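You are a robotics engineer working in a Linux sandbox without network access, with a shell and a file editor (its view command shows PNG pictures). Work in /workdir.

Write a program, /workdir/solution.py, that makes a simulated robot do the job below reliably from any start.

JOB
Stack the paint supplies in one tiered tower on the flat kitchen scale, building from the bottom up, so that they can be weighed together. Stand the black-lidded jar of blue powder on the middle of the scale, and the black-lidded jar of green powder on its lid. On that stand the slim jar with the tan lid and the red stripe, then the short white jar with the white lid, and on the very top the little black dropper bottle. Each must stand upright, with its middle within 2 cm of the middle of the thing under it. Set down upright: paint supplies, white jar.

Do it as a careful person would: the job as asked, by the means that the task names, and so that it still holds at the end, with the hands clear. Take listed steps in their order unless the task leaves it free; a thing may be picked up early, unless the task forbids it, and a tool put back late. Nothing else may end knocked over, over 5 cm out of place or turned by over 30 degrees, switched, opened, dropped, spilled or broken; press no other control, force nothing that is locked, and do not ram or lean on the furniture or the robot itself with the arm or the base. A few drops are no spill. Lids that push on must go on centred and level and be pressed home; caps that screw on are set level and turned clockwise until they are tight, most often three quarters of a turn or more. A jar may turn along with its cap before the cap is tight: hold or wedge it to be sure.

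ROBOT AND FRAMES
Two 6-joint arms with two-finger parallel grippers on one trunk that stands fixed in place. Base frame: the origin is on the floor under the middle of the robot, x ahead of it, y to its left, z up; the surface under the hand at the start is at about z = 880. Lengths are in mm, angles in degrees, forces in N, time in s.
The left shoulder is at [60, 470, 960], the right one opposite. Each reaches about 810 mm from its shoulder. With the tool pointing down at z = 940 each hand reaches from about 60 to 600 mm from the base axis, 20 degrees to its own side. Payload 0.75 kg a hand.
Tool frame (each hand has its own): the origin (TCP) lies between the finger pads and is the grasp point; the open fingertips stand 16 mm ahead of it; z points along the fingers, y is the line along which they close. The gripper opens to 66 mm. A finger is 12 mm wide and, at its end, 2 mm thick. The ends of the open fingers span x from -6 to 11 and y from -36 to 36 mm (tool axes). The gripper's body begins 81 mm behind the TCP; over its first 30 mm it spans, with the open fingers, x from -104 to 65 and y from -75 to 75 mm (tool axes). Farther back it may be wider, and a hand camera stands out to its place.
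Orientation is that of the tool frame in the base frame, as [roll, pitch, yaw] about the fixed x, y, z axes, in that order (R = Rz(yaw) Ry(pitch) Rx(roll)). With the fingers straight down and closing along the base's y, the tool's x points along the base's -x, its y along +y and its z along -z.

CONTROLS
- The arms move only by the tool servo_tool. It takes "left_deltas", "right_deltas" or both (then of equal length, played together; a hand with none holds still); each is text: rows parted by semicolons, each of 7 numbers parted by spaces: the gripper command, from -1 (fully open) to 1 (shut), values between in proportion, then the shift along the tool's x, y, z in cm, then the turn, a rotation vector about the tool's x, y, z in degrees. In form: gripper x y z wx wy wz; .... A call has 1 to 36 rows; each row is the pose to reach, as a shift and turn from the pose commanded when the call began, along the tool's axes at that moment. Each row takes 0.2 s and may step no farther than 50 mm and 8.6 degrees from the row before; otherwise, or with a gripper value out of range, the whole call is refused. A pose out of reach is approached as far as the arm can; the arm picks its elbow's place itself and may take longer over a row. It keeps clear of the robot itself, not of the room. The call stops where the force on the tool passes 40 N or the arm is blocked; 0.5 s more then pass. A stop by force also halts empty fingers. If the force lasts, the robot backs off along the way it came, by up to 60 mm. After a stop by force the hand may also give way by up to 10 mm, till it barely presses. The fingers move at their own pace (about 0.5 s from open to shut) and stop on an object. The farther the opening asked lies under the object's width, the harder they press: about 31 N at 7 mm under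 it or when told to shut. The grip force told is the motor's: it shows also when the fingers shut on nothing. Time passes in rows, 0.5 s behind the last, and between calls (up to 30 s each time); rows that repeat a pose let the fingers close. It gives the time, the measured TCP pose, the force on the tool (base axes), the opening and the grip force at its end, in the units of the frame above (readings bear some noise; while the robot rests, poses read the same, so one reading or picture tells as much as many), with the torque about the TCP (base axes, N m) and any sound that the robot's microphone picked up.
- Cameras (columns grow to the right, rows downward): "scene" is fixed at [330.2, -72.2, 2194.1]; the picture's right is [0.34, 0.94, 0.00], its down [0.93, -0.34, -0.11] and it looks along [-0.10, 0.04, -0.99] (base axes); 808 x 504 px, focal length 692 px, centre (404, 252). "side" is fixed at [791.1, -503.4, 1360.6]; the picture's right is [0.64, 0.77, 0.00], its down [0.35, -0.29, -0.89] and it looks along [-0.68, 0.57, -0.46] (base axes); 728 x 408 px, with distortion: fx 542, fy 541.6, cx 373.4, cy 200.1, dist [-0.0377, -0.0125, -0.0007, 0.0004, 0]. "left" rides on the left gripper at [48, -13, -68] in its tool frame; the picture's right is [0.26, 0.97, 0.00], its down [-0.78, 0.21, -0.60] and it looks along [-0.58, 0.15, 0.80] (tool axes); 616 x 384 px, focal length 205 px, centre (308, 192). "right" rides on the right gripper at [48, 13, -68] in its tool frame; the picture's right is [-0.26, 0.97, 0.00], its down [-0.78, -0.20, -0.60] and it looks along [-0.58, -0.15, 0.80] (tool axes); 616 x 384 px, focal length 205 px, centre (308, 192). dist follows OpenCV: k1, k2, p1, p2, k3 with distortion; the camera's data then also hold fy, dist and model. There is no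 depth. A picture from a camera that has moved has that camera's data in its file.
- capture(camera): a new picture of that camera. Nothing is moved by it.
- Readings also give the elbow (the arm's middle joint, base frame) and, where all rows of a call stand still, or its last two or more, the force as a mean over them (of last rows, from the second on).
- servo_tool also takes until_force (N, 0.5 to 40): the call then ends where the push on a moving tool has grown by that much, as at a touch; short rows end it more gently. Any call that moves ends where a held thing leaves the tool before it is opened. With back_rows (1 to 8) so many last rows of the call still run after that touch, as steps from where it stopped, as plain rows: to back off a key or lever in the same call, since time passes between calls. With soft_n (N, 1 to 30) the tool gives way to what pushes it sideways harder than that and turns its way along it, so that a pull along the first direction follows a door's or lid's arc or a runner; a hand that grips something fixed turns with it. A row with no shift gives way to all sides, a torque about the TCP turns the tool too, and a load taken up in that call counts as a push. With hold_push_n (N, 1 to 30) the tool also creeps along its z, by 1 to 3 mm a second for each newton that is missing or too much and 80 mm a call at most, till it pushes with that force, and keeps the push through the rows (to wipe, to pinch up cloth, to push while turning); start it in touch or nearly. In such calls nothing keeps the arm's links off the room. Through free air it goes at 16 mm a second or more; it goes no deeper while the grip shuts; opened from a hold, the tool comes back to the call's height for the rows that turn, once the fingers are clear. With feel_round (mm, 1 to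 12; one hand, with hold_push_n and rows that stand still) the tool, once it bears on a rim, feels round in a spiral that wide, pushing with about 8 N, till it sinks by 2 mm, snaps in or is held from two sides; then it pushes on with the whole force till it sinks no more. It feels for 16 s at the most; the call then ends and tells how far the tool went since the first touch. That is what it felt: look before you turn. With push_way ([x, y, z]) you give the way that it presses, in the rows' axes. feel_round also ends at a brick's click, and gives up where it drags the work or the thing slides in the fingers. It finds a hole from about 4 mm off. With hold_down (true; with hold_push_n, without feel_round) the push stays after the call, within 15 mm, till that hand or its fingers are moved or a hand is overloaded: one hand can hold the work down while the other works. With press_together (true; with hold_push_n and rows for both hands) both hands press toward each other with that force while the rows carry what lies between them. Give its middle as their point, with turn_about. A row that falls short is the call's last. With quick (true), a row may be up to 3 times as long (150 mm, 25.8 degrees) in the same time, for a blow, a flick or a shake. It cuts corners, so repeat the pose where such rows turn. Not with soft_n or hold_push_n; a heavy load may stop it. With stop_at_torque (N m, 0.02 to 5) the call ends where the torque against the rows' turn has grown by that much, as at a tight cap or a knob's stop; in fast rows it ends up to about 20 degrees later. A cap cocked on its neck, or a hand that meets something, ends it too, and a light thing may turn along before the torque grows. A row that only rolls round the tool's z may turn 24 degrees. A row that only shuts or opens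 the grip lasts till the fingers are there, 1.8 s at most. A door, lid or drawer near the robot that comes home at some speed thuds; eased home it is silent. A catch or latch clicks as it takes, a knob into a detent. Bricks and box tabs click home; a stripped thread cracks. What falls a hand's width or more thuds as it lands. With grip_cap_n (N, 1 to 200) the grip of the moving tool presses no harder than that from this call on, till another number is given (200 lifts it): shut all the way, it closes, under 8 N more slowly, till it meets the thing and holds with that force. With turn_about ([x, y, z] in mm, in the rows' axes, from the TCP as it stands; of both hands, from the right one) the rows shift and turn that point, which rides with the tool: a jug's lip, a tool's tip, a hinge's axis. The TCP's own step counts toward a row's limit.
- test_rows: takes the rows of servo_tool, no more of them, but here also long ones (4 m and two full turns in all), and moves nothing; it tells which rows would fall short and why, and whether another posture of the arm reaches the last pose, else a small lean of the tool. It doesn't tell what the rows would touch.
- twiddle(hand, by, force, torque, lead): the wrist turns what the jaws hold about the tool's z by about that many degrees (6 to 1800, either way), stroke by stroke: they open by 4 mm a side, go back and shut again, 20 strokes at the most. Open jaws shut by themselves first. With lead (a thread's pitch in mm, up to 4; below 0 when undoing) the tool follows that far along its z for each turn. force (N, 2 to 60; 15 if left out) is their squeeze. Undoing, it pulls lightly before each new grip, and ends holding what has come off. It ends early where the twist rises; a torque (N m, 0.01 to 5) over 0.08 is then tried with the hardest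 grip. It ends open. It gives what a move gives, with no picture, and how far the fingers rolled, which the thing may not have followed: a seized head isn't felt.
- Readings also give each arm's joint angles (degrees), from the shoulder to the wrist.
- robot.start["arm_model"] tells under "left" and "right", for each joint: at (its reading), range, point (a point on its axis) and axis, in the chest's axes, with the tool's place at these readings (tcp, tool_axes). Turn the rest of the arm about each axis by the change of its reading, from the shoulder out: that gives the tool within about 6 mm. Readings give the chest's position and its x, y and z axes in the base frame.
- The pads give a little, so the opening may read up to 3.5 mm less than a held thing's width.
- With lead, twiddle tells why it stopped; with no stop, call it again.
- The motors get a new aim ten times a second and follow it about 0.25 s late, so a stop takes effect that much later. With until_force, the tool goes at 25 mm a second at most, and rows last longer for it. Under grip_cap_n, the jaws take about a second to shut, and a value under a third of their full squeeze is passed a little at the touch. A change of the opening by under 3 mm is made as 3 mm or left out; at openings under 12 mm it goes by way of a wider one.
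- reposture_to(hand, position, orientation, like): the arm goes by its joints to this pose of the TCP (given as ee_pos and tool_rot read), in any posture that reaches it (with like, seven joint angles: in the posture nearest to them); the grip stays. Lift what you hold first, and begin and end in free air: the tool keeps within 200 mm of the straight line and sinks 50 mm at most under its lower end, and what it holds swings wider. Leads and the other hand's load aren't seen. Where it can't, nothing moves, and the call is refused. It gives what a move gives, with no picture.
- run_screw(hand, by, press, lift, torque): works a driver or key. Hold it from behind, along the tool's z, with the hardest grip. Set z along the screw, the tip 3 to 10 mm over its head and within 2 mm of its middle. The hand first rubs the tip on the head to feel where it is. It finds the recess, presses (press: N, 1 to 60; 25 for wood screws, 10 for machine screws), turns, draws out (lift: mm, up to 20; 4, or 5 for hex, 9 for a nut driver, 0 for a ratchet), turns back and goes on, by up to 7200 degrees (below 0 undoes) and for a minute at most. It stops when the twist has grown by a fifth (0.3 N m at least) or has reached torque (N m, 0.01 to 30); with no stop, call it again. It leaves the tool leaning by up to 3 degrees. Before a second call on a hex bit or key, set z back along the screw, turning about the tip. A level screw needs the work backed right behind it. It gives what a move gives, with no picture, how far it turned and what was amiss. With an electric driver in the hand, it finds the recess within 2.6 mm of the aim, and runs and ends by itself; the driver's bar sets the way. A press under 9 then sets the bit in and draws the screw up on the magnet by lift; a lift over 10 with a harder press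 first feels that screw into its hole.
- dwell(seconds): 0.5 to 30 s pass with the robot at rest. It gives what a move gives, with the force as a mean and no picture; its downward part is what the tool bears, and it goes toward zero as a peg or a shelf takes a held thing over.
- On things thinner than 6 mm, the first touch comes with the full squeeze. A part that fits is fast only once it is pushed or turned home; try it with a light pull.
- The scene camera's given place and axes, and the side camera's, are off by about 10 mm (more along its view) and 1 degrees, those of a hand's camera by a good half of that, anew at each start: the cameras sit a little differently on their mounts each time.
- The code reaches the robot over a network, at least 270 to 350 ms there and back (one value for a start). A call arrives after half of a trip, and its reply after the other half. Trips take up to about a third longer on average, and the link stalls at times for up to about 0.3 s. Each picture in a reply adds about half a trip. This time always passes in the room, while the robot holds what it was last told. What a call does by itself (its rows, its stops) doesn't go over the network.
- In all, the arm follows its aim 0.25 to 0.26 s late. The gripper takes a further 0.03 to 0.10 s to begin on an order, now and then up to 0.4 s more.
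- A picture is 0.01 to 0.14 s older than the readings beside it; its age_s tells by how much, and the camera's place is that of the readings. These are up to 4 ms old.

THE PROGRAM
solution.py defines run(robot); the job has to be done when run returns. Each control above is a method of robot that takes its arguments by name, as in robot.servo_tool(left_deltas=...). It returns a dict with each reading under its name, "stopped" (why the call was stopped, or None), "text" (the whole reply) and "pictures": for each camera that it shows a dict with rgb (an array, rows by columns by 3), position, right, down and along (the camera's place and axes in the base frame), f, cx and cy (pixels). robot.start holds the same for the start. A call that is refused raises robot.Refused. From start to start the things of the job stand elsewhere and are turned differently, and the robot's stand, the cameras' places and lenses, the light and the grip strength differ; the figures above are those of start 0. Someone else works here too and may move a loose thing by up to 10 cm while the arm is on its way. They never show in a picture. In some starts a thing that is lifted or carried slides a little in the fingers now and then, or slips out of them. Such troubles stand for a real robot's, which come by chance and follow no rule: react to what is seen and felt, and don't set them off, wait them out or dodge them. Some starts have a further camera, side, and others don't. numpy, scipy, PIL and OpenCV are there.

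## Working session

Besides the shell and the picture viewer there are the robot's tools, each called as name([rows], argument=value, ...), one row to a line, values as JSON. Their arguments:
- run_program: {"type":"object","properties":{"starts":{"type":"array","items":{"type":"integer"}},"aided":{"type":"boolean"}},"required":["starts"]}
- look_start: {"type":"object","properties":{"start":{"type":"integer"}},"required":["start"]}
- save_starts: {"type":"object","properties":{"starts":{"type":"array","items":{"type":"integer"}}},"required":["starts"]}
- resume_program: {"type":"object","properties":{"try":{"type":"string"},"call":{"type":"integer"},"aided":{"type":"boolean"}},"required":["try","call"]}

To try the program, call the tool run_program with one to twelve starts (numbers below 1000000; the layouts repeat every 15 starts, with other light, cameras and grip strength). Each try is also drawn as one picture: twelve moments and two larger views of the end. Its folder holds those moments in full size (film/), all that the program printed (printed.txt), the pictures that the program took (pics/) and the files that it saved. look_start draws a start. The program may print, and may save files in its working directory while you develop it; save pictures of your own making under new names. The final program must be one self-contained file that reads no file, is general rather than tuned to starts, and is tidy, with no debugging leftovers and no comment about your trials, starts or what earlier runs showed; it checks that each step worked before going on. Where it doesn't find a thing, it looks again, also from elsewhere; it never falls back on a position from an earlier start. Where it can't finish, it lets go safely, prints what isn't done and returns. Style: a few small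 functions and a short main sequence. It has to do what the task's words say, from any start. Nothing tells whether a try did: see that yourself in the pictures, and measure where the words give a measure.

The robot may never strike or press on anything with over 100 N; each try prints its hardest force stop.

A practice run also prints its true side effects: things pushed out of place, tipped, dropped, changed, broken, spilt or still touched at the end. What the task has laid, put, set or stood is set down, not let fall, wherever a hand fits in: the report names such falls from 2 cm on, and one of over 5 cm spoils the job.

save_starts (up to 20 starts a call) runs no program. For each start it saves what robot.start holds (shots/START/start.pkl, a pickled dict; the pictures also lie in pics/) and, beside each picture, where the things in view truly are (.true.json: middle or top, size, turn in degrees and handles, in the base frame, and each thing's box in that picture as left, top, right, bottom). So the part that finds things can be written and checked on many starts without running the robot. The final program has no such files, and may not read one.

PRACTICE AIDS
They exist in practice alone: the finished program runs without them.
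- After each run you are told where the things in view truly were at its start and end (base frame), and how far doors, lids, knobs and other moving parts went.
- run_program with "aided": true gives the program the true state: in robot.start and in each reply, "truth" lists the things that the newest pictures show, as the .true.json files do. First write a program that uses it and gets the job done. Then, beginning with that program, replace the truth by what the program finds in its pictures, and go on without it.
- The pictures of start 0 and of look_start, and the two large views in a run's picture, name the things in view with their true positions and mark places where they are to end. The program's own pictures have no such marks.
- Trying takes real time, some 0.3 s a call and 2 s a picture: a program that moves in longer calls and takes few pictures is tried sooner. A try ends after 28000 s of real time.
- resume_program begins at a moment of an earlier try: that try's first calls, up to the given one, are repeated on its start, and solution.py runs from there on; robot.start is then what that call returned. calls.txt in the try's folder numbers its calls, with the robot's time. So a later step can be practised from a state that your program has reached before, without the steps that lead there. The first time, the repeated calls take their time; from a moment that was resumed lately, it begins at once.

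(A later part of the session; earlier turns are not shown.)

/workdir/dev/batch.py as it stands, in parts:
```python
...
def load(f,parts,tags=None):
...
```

View /workdir/dev/z.png

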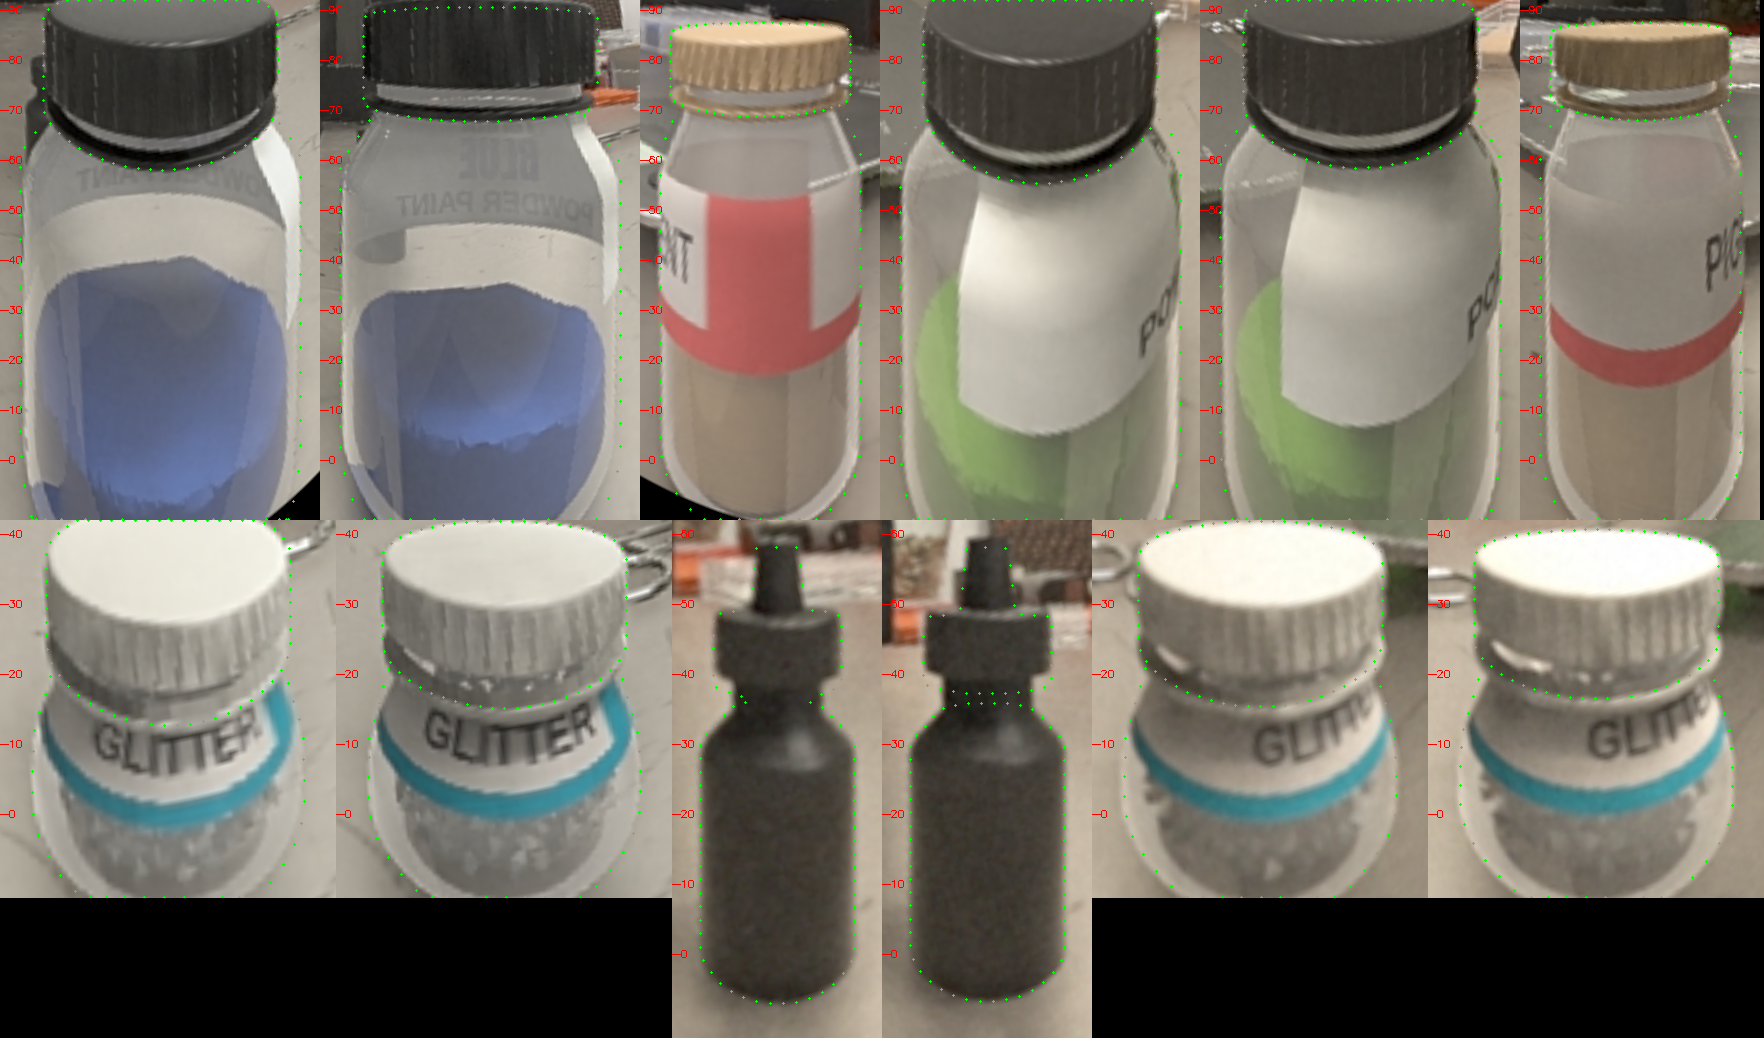

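```bash
cd /workdir; ls; ls dev runs; cat dev/vis.py
```

```text
dev
pics
runs
shots
solution.py
start0
dev:
batch.py
cal_003_start0.pkl
cal_003_start5.pkl
cal_004_start3.pkl
cal_005_start14.pkl
common.py
explore1.py
explore2.py
explore3.py
explore4.py
fingerfit.py
kin.py
m1.png
m2.png
m3.png
m4.png
m5.png
mont.py
mounts.py
rect.py
sfm.py
sfm0.pkl
sfm5.pkl
t1.py
truecam.py
truth_table.py
vis.py
z.png

runs:
002_start0
003_start0
003_start5
004_start3
005_start14
import cv2
import numpy as np
from scipy.spatial.transform import Rotation

TABLE = 880.0


def rigid(rotation=np.eye(3), position=(0, 0, 0)):
    pose = np.eye(4)
    pose[:3, :3], pose[:3, 3] = rotation, position
    return pose


def nudged(pose, step):
    """The pose turned about its own origin by step[:3] (rad) and shifted by step[3:]."""
    return rigid(Rotation.from_rotvec(step[:3]).as_matrix() @ pose[:3, :3], pose[:3, 3] + step[3:])


def difference(pose, origin):
    """The step that takes origin to pose."""
    turn = Rotation.from_matrix(pose[:3, :3] @ origin[:3, :3].T).as_rotvec()
    return np.r_[turn, pose[:3, 3] - origin[:3, 3]]


def carry(pose, points):
    return np.asarray(points, float) @ pose[:3, :3].T + pose[:3, 3]


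def spread(degrees, millimetres):
    """Covariance of a pose from the standard deviations of its turn and its place."""
    return np.diag(np.r_[np.radians(degrees) * np.ones(3), millimetres * np.ones(3)] ** 2)


CIRCLE = np.array([(np.cos(a), np.sin(a)) for a in (np.arange(48) + 0.5) * np.pi / 24])


def lathe(*profile):
    """Surface points of a round part from its (height, radius) pairs."""
    return np.vstack([np.c_[CIRCLE * r, np.full(len(CIRCLE), z)] for z, r in profile])


def sample(image, pixels):
    flat = pixels.reshape(-1, pixels.shape[-2], 2).astype(np.float32)
    values = cv2.remap(image, flat, None, cv2.INTER_LINEAR, borderMode=cv2.BORDER_CONSTANT)
    return values.reshape(pixels.shape[:-1] + image.shape[2:])


def edge_maps(rgb):
    """Per pixel: the direction in which it gets brighter, and the doubled direction of any edge."""
    smooth = cv2.GaussianBlur(rgb, (0, 0), 0.9)
    gx, gy = (cv2.Sobel(smooth, cv2.CV_32F, *order) / 8 for order in ((1, 0), (0, 1)))
    energy = (gx * gx + gy * gy).mean(2) + 12
    return np.dstack([gx.mean(2) / np.sqrt(energy), gy.mean(2) / np.sqrt(energy),
                      (gx * gx - gy * gy).mean(2) / energy, 2 * (gx * gy).mean(2) / energy])


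def edge_template(normals, dark):
    """What edge_maps holds on an outline with these outward normals."""
    x, y = normals.T
    return np.c_[x * dark, y * dark, (x * x - y * y) * ~dark, 2 * x * y * ~dark].astype(np.float32)


class View:
    def __init__(self, picture):
        self.rgb = np.asarray(picture["rgb"], np.float32)
        self.focal, self.centre = picture["f"], np.array([picture["cx"], picture["cy"]]) - 0.5
        axes = np.column_stack([picture[key] for key in ("right", "down", "along")])
        self.told = rigid(Rotation.from_matrix(axes).as_matrix(), picture["position"])
        self.smooth = cv2.GaussianBlur(self.rgb, (0, 0), 0.7)
        self.edges = edge_maps(self.rgb)
        self.free = np.zeros(self.rgb.shape[:2], np.float32)
        self.free[3:-3, 3:-3] = 1

    def project(self, points):
        return points[..., :2] / np.maximum(points[..., 2:], 5) * self.focal + self.centre

    def motion(self, pose, points, normals):
        """How far each outline point moves along its normal with a step of the pose."""
        slope = np.c_[normals, -(normals * points[:, :2]).sum(1) / points[:, 2]] * self.focal / points[:, 2:]
        return np.c_[np.cross(points - pose[:3, 3], slope), slope]


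def cover(mask, pixels, margin=3):
    hull = cv2.convexHull(np.clip(pixels, -3000, 3000).round().astype(np.int32))
    cv2.fillConvexPoly(mask, hull, 0)
    if margin:
        cv2.polylines(mask, [hull], True, 0, 2 * margin)


def silhouette(view, parts, pose):
    """Points (camera axes), picture normals and darkness along the outlines of convex parts."""
    hulls, found = [], []
    for part, _, _ in parts:
        points = carry(pose, part)
        hulls.append(points[cv2.convexHull(view.project(points).astype(np.float32), returnPoints=False)[:, 0]])
    for index, (hull, (_, dark, count)) in enumerate(zip(hulls, parts)):
        loop = np.vstack([hull, hull[:1]])
        sides = np.diff(view.project(loop), axis=0)
        lengths = np.linalg.norm(sides, axis=1) + 1e-9
        places = np.interp((np.arange(count) + 0.5) / count * lengths.sum(), np.r_[0, lengths.cumsum()], np.arange(len(loop)))
        side = places.astype(int)
        points = loop[side] + (places - side)[:, None] * (loop[side + 1] - loop[side])
        normals = sides[side, ::-1] * [1, -1] / lengths[side, None]
        keep = np.ones(count, bool)
        for other, rim in enumerate(hulls):
            if other < index or (other > index and parts[other][1]):
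                rim = view.project(rim).astype(np.float32)
                keep &= np.array([cv2.pointPolygonTest(rim, tuple(p), True) < -1.5 for p in view.project(points)])
        found.append((points[keep], normals[keep], np.full(keep.sum(), dark)))
    return [np.concatenate(column) for column in zip(*found)]


def coarse_fit(view, free, outline, pose, covariance):
    """Try a grid of poses within the covariance and return the one that lies best on edges."""
    points, normals, dark = outline(pose)
    values, vectors = np.linalg.eigh(covariance)
    root = vectors * np.sqrt(np.maximum(values, 0))
    _, reach, modes = np.linalg.svd(view.motion(pose, points, normals) @ root / np.sqrt(len(points)), full_matrices=False)
    pitch = 1.0
    while np.prod(2 * np.round(3.3 * reach / pitch) + 1) > 40000:
        pitch *= 1.15
    axes = [np.arange(-n, n + 1) * 3.3 / max(n, 1) for n in np.round(3.3 * reach / pitch)]
    grid = np.stack(np.meshgrid(*axes), -1).reshape(-1, 6)
    grid = grid[(grid ** 2).sum(1) < 14]
    steps = grid @ modes @ root.T
    turns = Rotation.from_rotvec(steps[:, :3]).as_matrix()
    moved = (points - pose[:3, 3]) @ turns.transpose(0, 2, 1) + (pose[:3, 3] + steps[:, 3:])[:, None]
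    found = sample(view.edges * free[..., None], view.project(moved))
    score = np.einsum("knc,nc->k", found, edge_template(normals, dark)) / len(points)
    return nudged(pose, steps[np.argmax(score - 0.006 * (grid ** 2).sum(1))])


def nearest_edges(view, pixels, normals, dark, reach):
    """For each outline point the distance to the best edge along its normal, and how clear that is."""
    offsets = np.arange(-reach, reach + 0.01, 0.125)
    line = pixels[:, None] + offsets[:, None] * normals[:, None]
    rise = sample(view.smooth, line + 0.6 * normals[:, None]) - sample(view.smooth, line - 0.6 * normals[:, None])
    strength = np.where(dark[:, None], rise.mean(2), np.sqrt((rise ** 2).mean(2)))
    peak = np.zeros(strength.shape, bool)
    peak[:, 1:-1] = (strength[:, 1:-1] >= strength[:, :-2]) & (strength[:, 1:-1] > strength[:, 2:])
    best = np.argmax(peak * np.sqrt(np.maximum(strength, 0)) * np.exp(-0.5 * (offsets / reach) ** 2), axis=1)
    rows = np.arange(len(pixels))
    clear = (sample(view.edges, line[rows, best]) * edge_template(normals, dark)).sum(1)
    return offsets[best], np.clip(clear, 0, 1) * peak[rows, best]


def fit(view, free, outline, expected, covariance):
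    """Fit an outline to the picture: its pose, the information on it, and how well it is seen."""
    pose = coarse_fit(view, free, outline, expected, covariance)
    for reach in (4, 3, 3, 2, 2, 2):
        points, normals, dark = outline(pose)
        pixels = view.project(points)
        visible = sample(free, pixels) > 0.99
        miss, clear = nearest_edges(view, pixels, normals, dark, reach)
        weight = visible * clear / (1 + (miss / (0.35 * reach)) ** 2)
        motion = view.motion(pose, points, normals)
        information = motion.T @ (motion * weight[:, None]) / 0.8 ** 2
        pull = covariance @ (motion.T @ (weight * miss)) / 0.8 ** 2 - difference(pose, expected)
        pose = nudged(pose, np.linalg.solve(np.eye(6) + covariance @ information, pull))
    return pose, information, weight.sum() / max(visible.sum(), 1), visible.mean()


FINGER = np.array([(13.8, 15.4, -15), (7.4, 2.2, 16), (7.4, 0.2, 16), (-2.5, 0.2, 16), (-17, 4.2, -25)])


def finger_corners(opening):
    return [(FINGER + [0, opening / 2, 0]) * [1, side, 1] for side in (-1, 1)]


def finger_outline(view, opening, pose):
    points, normals = [], []
    for side, corners in zip((-1, 1), finger_corners(opening)):
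        corners = carry(pose, corners)
        for a, b, count in ((0, 1, 16), (2, 3, 6), (3, 4, 16)):
            points.append(np.linspace(corners[a], corners[b], count + 2)[1:-1])
            along = side * (view.project(corners[b]) - view.project(corners[a]))
            normals.append(np.tile([-along[1], along[0]] / np.linalg.norm(along), (count, 1)))
    return np.vstack(points), np.vstack(normals), np.ones(76, bool)


def cover_fingers(view, mask, opening, pose):
    for corners in finger_corners(opening):
        a, b, c, d, e = view.project(carry(pose, corners))
        cover(mask, np.array([b + (a - b) * 8, b, c, d, d + (e - d) * 8]))
```

```bash
cd /workdir; cat dev/common.py; cat dev/batch.py; cat dev/explore4.py; cat dev/explore3.py
```

```text
import pickle, sys, numpy as np, cv2
sys.path.insert(0,'/workdir/dev')
from vis import *
np.set_printoptions(precision=2,suppress=True,linewidth=200)
PARTS={
'powder':[(lathe((71.5,23.5),(88.5,23.5),(89,22.8)),True,60),(lathe((0,25.5),(3,28),(59,28),(68,22)),False,60)],
'pigment':[(lathe((73,18),(85.5,18),(86,17.4)),False,60),(lathe((0,18),(2.5,20),(62,20),(70,16.5)),False,60)],
'glitter':[(lathe((25,17.5),(36.5,17.5),(37,17)),False,60),(lathe((0,18),(2,19.5),(10,19.3),(22,16)),False,50)],
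'dropper':[(lathe((0,10.3),(1,11),(30,11),(34.5,7)),True,60),(lathe((39,9.2),(48,9.2)),True,30),(lathe((48,4),(58,3)),True,12)]}
KIND={'powder paint jar':'powder','pigment jar':'pigment','glitter jar':'glitter','scent dropper':'dropper'}
def tool(r,h): return rigid(Rotation.from_euler('xyz',r[h+'_tool_rot'],degrees=True).as_matrix(),r[h+'_ee_pos'])
def draw(view,outs,scale=2,gamma=.7):
    im=cv2.resize((255*(view.rgb[...,::-1]/255.)**gamma).astype(np.uint8),None,fx=scale,fy=scale,interpolation=cv2.INTER_CUBIC)
    for pts,col in outs:
        for p in view.project(pts): cv2.circle(im,tuple(int(np.clip(v,-1e5,1e5)*16) for v in (p+.5)*scale-.5),14,col,-1,cv2.LINE_AA,4)
    return im
from common import *
JO=[0,1,3,4,5,6]
class Kin:
    def __init__(s,m):
        s.at=np.radians(m['at'])[JO]; s.ax=np.array(m['axis'])[JO]; s.ax/=np.linalg.norm(s.ax,axis=1)[:,None]; s.pt=np.array(m['point'])[JO]+[0,0,960]
        s.home=rigid(Rotation.from_matrix(np.array(m['tool_axes']).T).as_matrix(),np.array(m['tcp'])+[0,0,960])
    def chain(s,q):
        T=np.eye(4); ax=[];pt=[]
        for a,p,Q in zip(s.ax,s.pt,Rotation.from_rotvec(s.ax*(q-s.at)[:,None]).as_matrix()):
            ax.append(T[:3,:3]@a); pt.append(carry(T,p)); T=T@rigid(Q,p-Q@p)
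        return T@s.home,np.array(ax),np.array(pt)
    def tau(s,q):
        T,ax,pt=s.chain(q); ms=[(0.8,(pt[1]+pt[2])/2,2),(0.7,(pt[2]+pt[4])/2,3),(0.9,(pt[4]+T[:3,3])/2,6)]
        return np.array([sum(np.cross((c-pt[k])/1000,[0,0,-9.8*m])@ax[k] for m,c,last in ms if k<last) for k in range(6)])
N=30
def toolerr(K,q,x,tau):
    dq=x[:6]+x[12:18]*tau+x[18:24]*np.sin(q)+x[24:30]*np.cos(q)
    return K.chain(q+dq)[0]@nudged(np.eye(4),x[6:12])
def load(f,parts,tags=None):
    log=pickle.load(open(f'runs/{f}/log.pkl','rb')); out={}
    for h in('left','right'):
        K=Kin(log[0]['arm_model'][h]); v=View(log[0]['pictures'][h]); e=np.linalg.inv(v.told)@tool(log[0],h)
        M=fit(v,v.free,lambda P:finger_outline(v,log[0][h+'_opening'],P),e,spread(.35,6))[0]
        views=[]
        for i,r in enumerate(log):
            if h not in r['pictures']: continue
            v=View(r['pictures'][h]); q=np.radians(r[h+'_joint angles'])[JO]
            free=v.free.copy(); cover_fingers(v,free,r[h+'_opening'],M)
            things=[(KIND[t['name']],rigid(position=t['centre'][:2]+[t['foot_top_z'][0]])) for t in r['truth'] if t['name'] in KIND and t['tilt']<1 and t['foot_top_z'][0]==880]
            views.append(dict(i=i,v=v,q=q,tau=K.tau(q),free=free,things=things,tag=r['tag'],fix=np.linalg.inv(K.chain(q)[0])@v.told@e))
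        out[h]=(K,M,views)
    return out
def predict(K,M,w,x,T,told=True):
    return M@np.linalg.inv(toolerr(K,w['q'],x,w['tau'])@(w['fix'] if told else np.eye(4)))@T
def jac(f,x):
    p=f(x); return p,np.column_stack([difference(f(x+d),p)/1e-5 for d in np.eye(len(x))*1e-5])
def solve(K,M,views,meas,sig,x,told=True,floor=spread(.5,.6)):
    lin=[]
    for w,T,p,I,name,s in meas:
        e,H=jac(lambda x:predict(K,M,w,x,T,told),x); lin.append((H,I@np.linalg.inv(np.eye(6)+floor@I),difference(p,e)+H@x))
    for it in range(8):
        A=np.diag(1/np.maximum(sig,1e-7)**2); b=np.zeros(N); chi=[]
        for H,L,z in lin:
            c=(z-H@x)@L@(z-H@x); chi.append(c); wt=1/(1+c/(6 if it>1 else 100)); A+=wt*H.T@L@H; b+=wt*H.T@L@z
        x=np.linalg.solve(A,b)
    return x,np.linalg.inv(A),np.array(chi)
def sigma(sag=0,har=0,tool=2): return np.r_[np.radians([.7,1,1.5,2.5,2.5,2.5]),np.radians([.5]*3),[tool]*3,np.radians([sag]*6),np.radians([har]*12)]
def calibrate(K,M,views,parts,sig,rounds=3):
    x=np.zeros(N); P=np.diag(sig**2)
    for rnd in range(rounds):
        meas=[]
        for w in views:
            v=w['v']
            for name,T in w['things']:
                e,H=jac(lambda x:predict(K,M,w,x,T),x); u=v.project(e[:3,3])
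                if e[2,3]<50 or np.linalg.norm(e[:3,3])>450 or not(-40<u[0]<650 and -80<u[1]<384): continue
                free=w['free'].copy()
                for n2,T2 in w['things']:
                    e2=e@np.linalg.inv(T)@T2
                    if e2[2,3]>30 and np.linalg.norm(e2[:3,3])<np.linalg.norm(e[:3,3])-5:
                        for part in PARTS[n2]: cover(free,v.project(carry(e2,part[0])))
                p,I,s,vis=fit(v,free,lambda P:silhouette(v,parts[name],P),e,H@P@H.T+spread(.5,1.5))
                if s>.45 and vis>.7: meas.append((w,T,p,I,name,s))
        x,P,chi=solve(K,M,views,meas,sig,x); P=P*4
    return x,meas,chi
if __name__=='__main__':
  lids={k:(v if k=='dropper' else v[:1]) for k,v in PARTS.items()}
  for f in sys.argv[1:]:
    D=load(f,lids); res={}
    for h,(K,M,views) in D.items():
        x,meas,chi=calibrate(K,M,views,lids,sigma(.2)); res[h]=x
        print(f,h,len(meas),'chi med',np.median(chi).round(2),np.degrees(x[:9]),x[9:12],np.degrees(x[12:18]))
        for name,sg,told in (('none',sigma(),True),('sag',sigma(.5),True),('har',sigma(0,1),True),('both',sigma(.5,1),True),('both, joints',sigma(.5,1),False),('notool',sigma(.5,1,0),True)):
            y,_,chi=solve(K,M,views,meas,sg,x,told,spread(.3,.3)); print('    ',name,np.median(chi).round(2),np.mean(np.minimum(chi,12)).round(2))
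    pickle.dump(res,open(f'dev/cal_{f}.pkl','wb'))
import numpy as np, pickle, time, os
from scipy.spatial.transform import Rotation as Ro
np.set_printoptions(precision=1,suppress=True,linewidth=200)
SH={'left':np.array([60,470,960.]),'right':np.array([60,-470,960.])}
def frame(az,al):
    az,al=np.radians([az,al])
    z=np.array([np.cos(az)*np.cos(al),np.sin(az)*np.cos(al),-np.sin(al)])
    y=np.array([-np.sin(az),np.cos(az),0])
    return np.column_stack([np.cross(y,z),y,z])
def radial(h,p): return np.degrees(np.arctan2(p[1]-SH[h][1],p[0]-SH[h][0]))
def pose(r,h): return np.array(r[h+'_ee_pos']),Ro.from_euler('xyz',r[h+'_tool_rot'],degrees=True).as_matrix()
def run(robot):
    log=[dict(robot.start,tag='start')]; st={'r':robot.start}
    def go(h,p,al,daz=0):
        p=np.array(p,float); R=frame(radial(h,p)+daz,al)
        like=list(st['r'][h+'_joint angles']); like[4]=0; like[6]=0
        try: st['r']=robot.reposture_to(hand=h,position=list(p),orientation=list(Ro.from_matrix(R).as_euler('xyz',degrees=True)),like=like)
        except robot.Refused as e: print('refused',p,al,e); return False
        return True
    def move(h,p,R,g,k=2,**kw):
      for _ in range(k):
        q,Q=pose(st['r'],h)
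        d=Q.T@(p-q); w=Ro.from_matrix(Q.T@R).as_rotvec(degrees=True)
        n=int(max(1,np.ceil(np.linalg.norm(d)/12),np.ceil(np.linalg.norm(w)/5)))
        st['r']=robot.servo_tool(**{h+'_deltas':';'.join('%g '%g+' '.join('%.3f'%v for v in np.r_[d/10,w]*k/n) for k in range(1,n+1))},**kw)
        if st['r']['stopped']: print('STOP',st['r']['stopped']); break
    def grip(h,g): st['r']=robot.servo_tool(**{h+'_deltas':';'.join(['%g 0 0 0 0 0 0'%g]*3)})
    def snap(cam,tag):
        r=robot.capture(camera=cam); log.append(dict(st['r'],pictures=r['pictures'],truth=r['truth'],tag=tag)); return r['truth']
    def find(tr,name,near): return min((t for t in tr if t['name']==name),key=lambda t:np.linalg.norm(np.array(t['centre'][:2])-near[:2]))
    go('right',(200,-500,1150),60); go('left',(200,450,1150),60)
    tr=snap('scene','park')
    go('left',(300,130,1110),85,-radial('left',(300,130))); go('right',(300,-70,1190),36,75-radial('right',(300,-70))); snap('right','gripper')
    go('left',(300,130,1110),85,-90-radial('left',(300,130))); snap('right','gripper')
    go('left',(300,130,1110),85,-20-radial('left',(300,130))); snap('right','gripper')
    go('right',(200,-500,1150),60); go('left',(200,450,1150),60)
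    for h,name,near,hz,al,dz in (('left','scent dropper',(400,300),30,40,0),('left','glitter jar',(400,200),28,45,-25),('right','powder paint jar',(400,-300),70,50,25),('right','pigment jar',(300,-200),60,45,0)):
        t=find(tr,name,np.array(near)); p=np.r_[t['centre'][:2],880+hz]; R=frame(radial(h,p)+dz,al)
        q=p-R[:,2]*90+[0,0,90]
        go(h,q,al,radial(h,p)+dz-radial(h,q)); snap(h,'above '+name)
        for d in (90,60,35,20):
            move(h,p-R[:,2]*d,R,-1); snap(h,'%d '%d+name)
        move(h,p-R[:,2]*70,R,-1,1)
        move(h,q,R,-1,1)
    pickle.dump(log,open('log.pkl','wb'))
import numpy as np, pickle, time, os
from scipy.spatial.transform import Rotation as Ro
np.set_printoptions(precision=1,suppress=True,linewidth=200)
SH={'left':np.array([60,470,960.]),'right':np.array([60,-470,960.])}
def frame(az,al):
    az,al=np.radians([az,al])
    z=np.array([np.cos(az)*np.cos(al),np.sin(az)*np.cos(al),-np.sin(al)])
    y=np.array([-np.sin(az),np.cos(az),0])
    return np.column_stack([np.cross(y,z),y,z])
def radial(h,p): return np.degrees(np.arctan2(p[1]-SH[h][1],p[0]-SH[h][0]))
def pose(r,h): return np.array(r[h+'_ee_pos']),Ro.from_euler('xyz',r[h+'_tool_rot'],degrees=True).as_matrix()
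def run(robot):
    log=[dict(robot.start,tag='start')]; st={'r':robot.start}
    def go(h,p,al,daz=0):
        p=np.array(p,float); R=frame(radial(h,p)+daz,al)
        like=list(st['r'][h+'_joint angles']); like[4]=0; like[6]=0
        try: st['r']=robot.reposture_to(hand=h,position=list(p),orientation=list(Ro.from_matrix(R).as_euler('xyz',degrees=True)),like=like)
        except robot.Refused as e: print('refused',p,al,e); return False
        return True
    def move(h,p,R,g,k=2,**kw):
      for _ in range(k):
        q,Q=pose(st['r'],h)
        d=Q.T@(p-q); w=Ro.from_matrix(Q.T@R).as_rotvec(degrees=True)
        n=int(max(1,np.ceil(np.linalg.norm(d)/12),np.ceil(np.linalg.norm(w)/5)))
        st['r']=robot.servo_tool(**{h+'_deltas':';'.join('%g '%g+' '.join('%.3f'%v for v in np.r_[d/10,w]*k/n) for k in range(1,n+1))},**kw)
        if st['r']['stopped']: print('STOP',st['r']['stopped']); break
    def grip(h,g): st['r']=robot.servo_tool(**{h+'_deltas':';'.join(['%g 0 0 0 0 0 0'%g]*3)})
    def snap(cam,tag):
        r=robot.capture(camera=cam); log.append(dict(st['r'],pictures=r['pictures'],truth=r['truth'],tag=tag)); return r['truth']
    def find(tr,name,near): return min((t for t in tr if t['name']==name),key=lambda t:np.linalg.norm(np.array(t['centre'][:2])-near[:2]))
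    go('left',(330,0,1150),90,-radial('left',(330,0))); go('right',(330,-170,1250),20,90-radial('right',(330,-170))); snap('right','gripper')
    go('left',(330,0,1150),90,-90-radial('left',(330,0))); snap('right','gripper')
    go('right',(200,-500,1150),60); go('left',(200,450,1150),60)
    tr=snap('scene','park')
    for h,name,near,hz,al in (('left','powder paint jar',(300,300),84,45),('left','powder paint jar',(300,300),52,45),('right','pigment jar',(300,-200),60,35),('left','scent dropper',(400,300),44,30),('left','glitter jar',(400,200),30,50)):
        t=find(tr,name,np.array(near)); p=np.r_[t['centre'][:2],880+hz]; R=frame(radial(h,p),al)
        go(h,p-R[:,2]*70+[0,0,90],al); snap(h,'above '+name)
        move(h,p-R[:,2]*70,R,-1); snap(h,'far '+name)
        move(h,p-R[:,2]*35,R,-1); snap(h,'near '+name)
        move(h,p,R,-1); snap(h,'at '+name)
        grip(h,1); t=find(snap(h,'grip '+name),name,p); r=st['r']; print(name,'tcp',r[h+'_ee_pos'],r[h+'_opening'],r[h+'_grasp_force'],t['centre'],t['tilt'],r[h+'_joint angles'])
        q=pose(r,h)[0]
        move(h,q+[0,0,60],R,1); t=find(snap(h,'lift '+name),name,p); r=st['r']; print('   lift',r[h+'_ee_pos'],r[h+'_opening'],t['centre'],t['tilt'],r[h+'_wrist_force'])
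        move(h,q+[0,0,12],R,1); print('   low',st['r'][h+'_ee_pos'],st['r'][h+'_wrist_force'])
        move(h,q+[0,0,-10],R,1,1,until_force=4); t=find(snap(h,'down '+name),name,p); r=st['r']; print('   down',r[h+'_ee_pos'],r[h+'_opening'],t['centre'],t['tilt'],r[h+'_wrist_force'])
        grip(h,-1); move(h,p-R[:,2]*70,R,-1,1); tr=snap('scene','after'); t=find(tr,name,p); print('   after',t['centre'],t['tilt'])
        move(h,p-R[:,2]*70+[0,0,90],R,-1,1)
    pickle.dump(log,open('log.pkl','wb'))
```

```bash
cd /workdir; python - <<'E'
import pickle,json,numpy as np
s=pickle.load(open('shots/0/start.pkl','rb'))
print(s.keys()); print(s['arm_model']['left'])
for k in range(15):
    seen={}
    import glob
    for f in sorted(glob.glob(f'shots/{k}/pics/*.true.json')):
        d=json.load(open(f))
        L=d if isinstance(d,list) else d.get('things',d)
        for t in L:
            if t['name'] in('lid','dropper cap'):continue
            seen[(t['name'],tuple(np.round(t['centre'][:2]).astype(int)))]=t
    print(k,'; '.join(f"{n[:7]} {c[0]},{c[1]}"+(f" y{t['yaw']:.0f}" if 'scale' in n else '') for (n,c),t in sorted(seen.items())))
E
python - <<'E'
import pickle
log=pickle.load(open('/workdir/runs/005_start14/log.pkl','rb'))
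for t in log[1]['truth']: print(t)
print({k:v for k,v in log[1].items() if k not in('pictures','truth')})
print({k:v for k,v in log[1]['pictures']['scene'].items() if k!='rgb'})
E
```

```text
dict_keys(['stopped', 'text', 't', 'left_ee_pos', 'left_tool_rot', 'left_wrist_force', 'left_moment', 'left_opening', 'left_grasp_force', 'left_joint angles', 'left_elbow', 'right_ee_pos', 'right_tool_rot', 'right_wrist_force', 'right_moment', 'right_opening', 'right_grasp_force', 'right_joint angles', 'right_elbow', 'chest position', 'chest axes', 'pictures', 'arm_model'])
{'at': [59.72, 12.9, 0.0, 58.19, -0.02, 109.53, 59.6], 'range': [[-175.0, 175.0], [-104.0, 70.0], [0.0, 0.0], [2.0, 178.0], [-175.0, 175.0], [-105.0, 126.0], [-175.0, 175.0]], 'point': [[60.0, 470.0, -48.0], [60.0, 470.0, 0.0], [60.0, 470.0, 0.0], [123.0, 362.1, 279.1], [218.4, 198.7, 344.0], [266.1, 117.0, 376.4], [265.6, 118.0, 271.6]], 'axis': [[0.0, 0.0, -1.0], [0.8636, 0.5042, 0.0], [0.0, 0.0, 0.0], [0.8636, 0.5042, 0.0], [-0.477, 0.8169, -0.3241], [0.8635, 0.5043, 0.0003], [0.0052, -0.0094, 0.9999]], 'slides': [False, False, False, False, False, False, False], 'tcp': [265.2, 118.9, 176.7], 'tool_axes': [[-1.0, 0.0012, 0.0044], [0.0012, 1.0, 0.0094], [-0.0044, 0.0094, -0.9999]]}
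{'name': 'powder paint jar', 'centre': [242.0, 108.0, 923.0], 'size': [56.0, 56.0, 86.0], 'yaw': -144.0, 'tilt': 0, 'foot_top_z': [880.0, 966.0]}
{'name': 'kitchen scale', 'centre': [403.0, -61.0, 889.0], 'size': [170.0, 220.0, 18.0], 'yaw': 178.0, 'tilt': 0, 'foot_top_z': [880.0, 898.0]}
{'name': 'powder paint jar', 'centre': [416.0, -238.0, 923.0], 'size': [56.0, 56.0, 86.0], 'yaw': 53.0, 'tilt': 0, 'foot_top_z': [880.0, 966.0]}
{'name': 'lid', 'centre': [242.0, 108.0, 962.0], 'size': [47.0, 47.0, 15.0], 'yaw': -145.0, 'tilt': 0, 'foot_top_z': [954.0, 969.0]}
{'name': 'pigment jar', 'centre': [262.0, -183.0, 921.0], 'size': [40.0, 40.0, 83.0], 'yaw': 45.0, 'tilt': 0, 'foot_top_z': [880.0, 963.0]}
{'name': 'lid', 'centre': [416.0, -238.0, 962.0], 'size': [47.0, 47.0, 15.0], 'yaw': 53.0, 'tilt': 0, 'foot_top_z': [954.0, 969.0]}
{'name': 'glitter jar', 'centre': [460.0, 120.0, 897.0], 'size': [39.0, 39.0, 34.0], 'yaw': -90.0, 'tilt': 0, 'foot_top_z': [880.0, 914.0]}
{'name': 'lid', 'centre': [262.0, -183.0, 962.0], 'size': [36.0, 36.0, 9.0], 'yaw': 46.0, 'tilt': 0, 'foot_top_z': [957.0, 966.0]}
{'name': 'scent dropper', 'centre': [400.0, 230.0, 902.0], 'size': [22.0, 22.0, 44.0], 'yaw': -90.0, 'tilt': 0, 'foot_top_z': [880.0, 924.0]}
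{'name': 'lid', 'centre': [460.0, 120.0, 913.0], 'size': [35.0, 35.0, 9.0], 'yaw': -90.0, 'tilt': 0, 'foot_top_z': [908.0, 917.0]}
{'name': 'dropper cap', 'centre': [400.0, 230.0, 928.0], 'size': [19.0, 18.0, 18.0], 'yaw': -90.0, 'tilt': 0, 'foot_top_z': [919.0, 938.0]}
{'name': 'teaspoon', 'centre': [485.0, -570.0, 887.0], 'size': [140.0, 29.0, 14.0], 'yaw': -82.0, 'tilt': 0, 'foot_top_z': [880.0, 894.0], 'handles': [[482.0, -551.0, 887.0]]}
{'name': 'skirt collar pack', 'centre': [533.0, 445.0, 897.0], 'size': [41.0, 52.0, 26.0], 'yaw': -89.0, 'tilt': 0, 'foot_top_z': [884.0, 910.0]}
{'name': 'skirt collar pack', 'centre': [534.0, 396.0, 897.0], 'size': [41.0, 52.0, 26.0], 'yaw': -89.0, 'tilt': 0, 'foot_top_z': [884.0, 910.0]}
{'name': 'skirt collar pack', 'centre': [535.0, 346.0, 897.0], 'size': [41.0, 52.0, 26.0], 'yaw': -89.0, 'tilt': 0, 'foot_top_z': [884.0, 910.0]}
{'name': 'bead box lid', 'centre': [564.0, 372.0, 918.0], 'handles': [[499.0, 371.0, 912.0]], 'moves': 'turns', 'axis': [-0.02, 1.0, 0.0], 'pivot': [630.0, 373.0, 916.0], 'now': -0.0, 'shut_open': [0.0, 110.0]}
{'stopped': None, 'text': 't: 4.5\nleft_ee_pos: [200.5, 450.1, 1149.5]\nleft_tool_rot: [-179.9, 29.5, 171.9]\nleft_wrist_force: [3.4, -2.3, 10.5]\nleft_moment: [0.15, 0.33, 0.11]\nleft_opening: 66.0\nleft_grasp_force: 0.1\nleft_joint angles: [7.8, -56.5, 0.0, 116.9, 0.2, 90.2, -0.2]\nleft_elbow: [-155.0, 499.9, 1175.0]\nright_ee_pos: [201.0, -500.3, 1148.3]\nright_tool_rot: [-180.0, 29.2, 168.1]\nright_wrist_force: [5.2, 1.4, 9.6]\nright_moment: [0.01, 0.32, -0.06]\nright_opening: 66.0\nright_grasp_force: 0.1\nright_joint angles: [-12.8, -56.0, 0.0, 117.0, 0.5, 89.9, -0.9]\nright_elbow: [-149.8, -422.0, 1177.0]\nchest position: [0.2, 0.1, 960.1]\nchest axes: [[1.0, 0.0, 0.0], [0.0, 1.0, 0.0], [0.0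, 0.0, 1.0]]', 't': 4.5, 'left_ee_pos': [200.5, 450.1, 1149.5], 'left_tool_rot': [-179.9, 29.5, 171.9], 'left_wrist_force': [3.4, -2.3, 10.5], 'left_moment': [0.15, 0.33, 0.11], 'left_opening': 66.0, 'left_grasp_force': 0.1, 'left_joint angles': [7.8, -56.5, 0.0, 116.9, 0.2, 90.2, -0.2], 'left_elbow': [-155.0, 499.9, 1175.0], 'right_ee_pos': [201.0, -500.3, 1148.3], 'right_tool_rot': [-180.0, 29.2, 168.1], 'right_wrist_force': [5.2, 1.4, 9.6], 'right_moment': [0.01, 0.32, -0.06], 'right_opening': 66.0, 'right_grasp_force': 0.1, 'right_joint angles': [-12.8, -56.0, 0.0, 117.0, 0.5, 89.9, -0.9], 'right_elbow': [-149.8, -422.0, 1177.0], 'chest position': [0.2, 0.1, 960.1], 'chest axes': [[1.0, 0.0, 0.0], [0.0, 1.0, 0.0], [0.0, 0.0, 1.0]], 'tag': 'park'}
{'position': array([ 532.7,  -60.2, 1775. ]), 'right': array([0.1465, 0.9892, 0.    ]), 'down': array([ 0.92  , -0.1362, -0.3676]), 'along': array([-0.3636,  0.0538, -0.93  ]), 'f': 564.5, 'cx': 404.0, 'cy': 252.0, 'age_s': 0.059}Traceback (most recent call last):
  File "<stdin>", line 13, in <module>
  File "<stdin>", line 13, in <genexpr>
KeyError: 'yaw'
```

```bash
cd /workdir; python - <<'E'
import pickle,cv2,numpy as np
ims=[]
for f in ['003_start0','003_start5','004_start3','005_start14']:
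    log=pickle.load(open(f'runs/{f}/log.pkl','rb'))
    r=[r for r in log if r['tag']=='park'][0]
    im=r['pictures']['scene']['rgb'][...,::-1]; print(im.shape)
    ims.append(cv2.resize(im,(808,504)))
cv2.imwrite('dev/m1.png',np.vstack([np.hstack(ims[:2]),np.hstack(ims[2:])]))
E
```

```text
(504, 808, 3)
(504, 808, 3)
(504, 808, 3)
(504, 808, 3)
```

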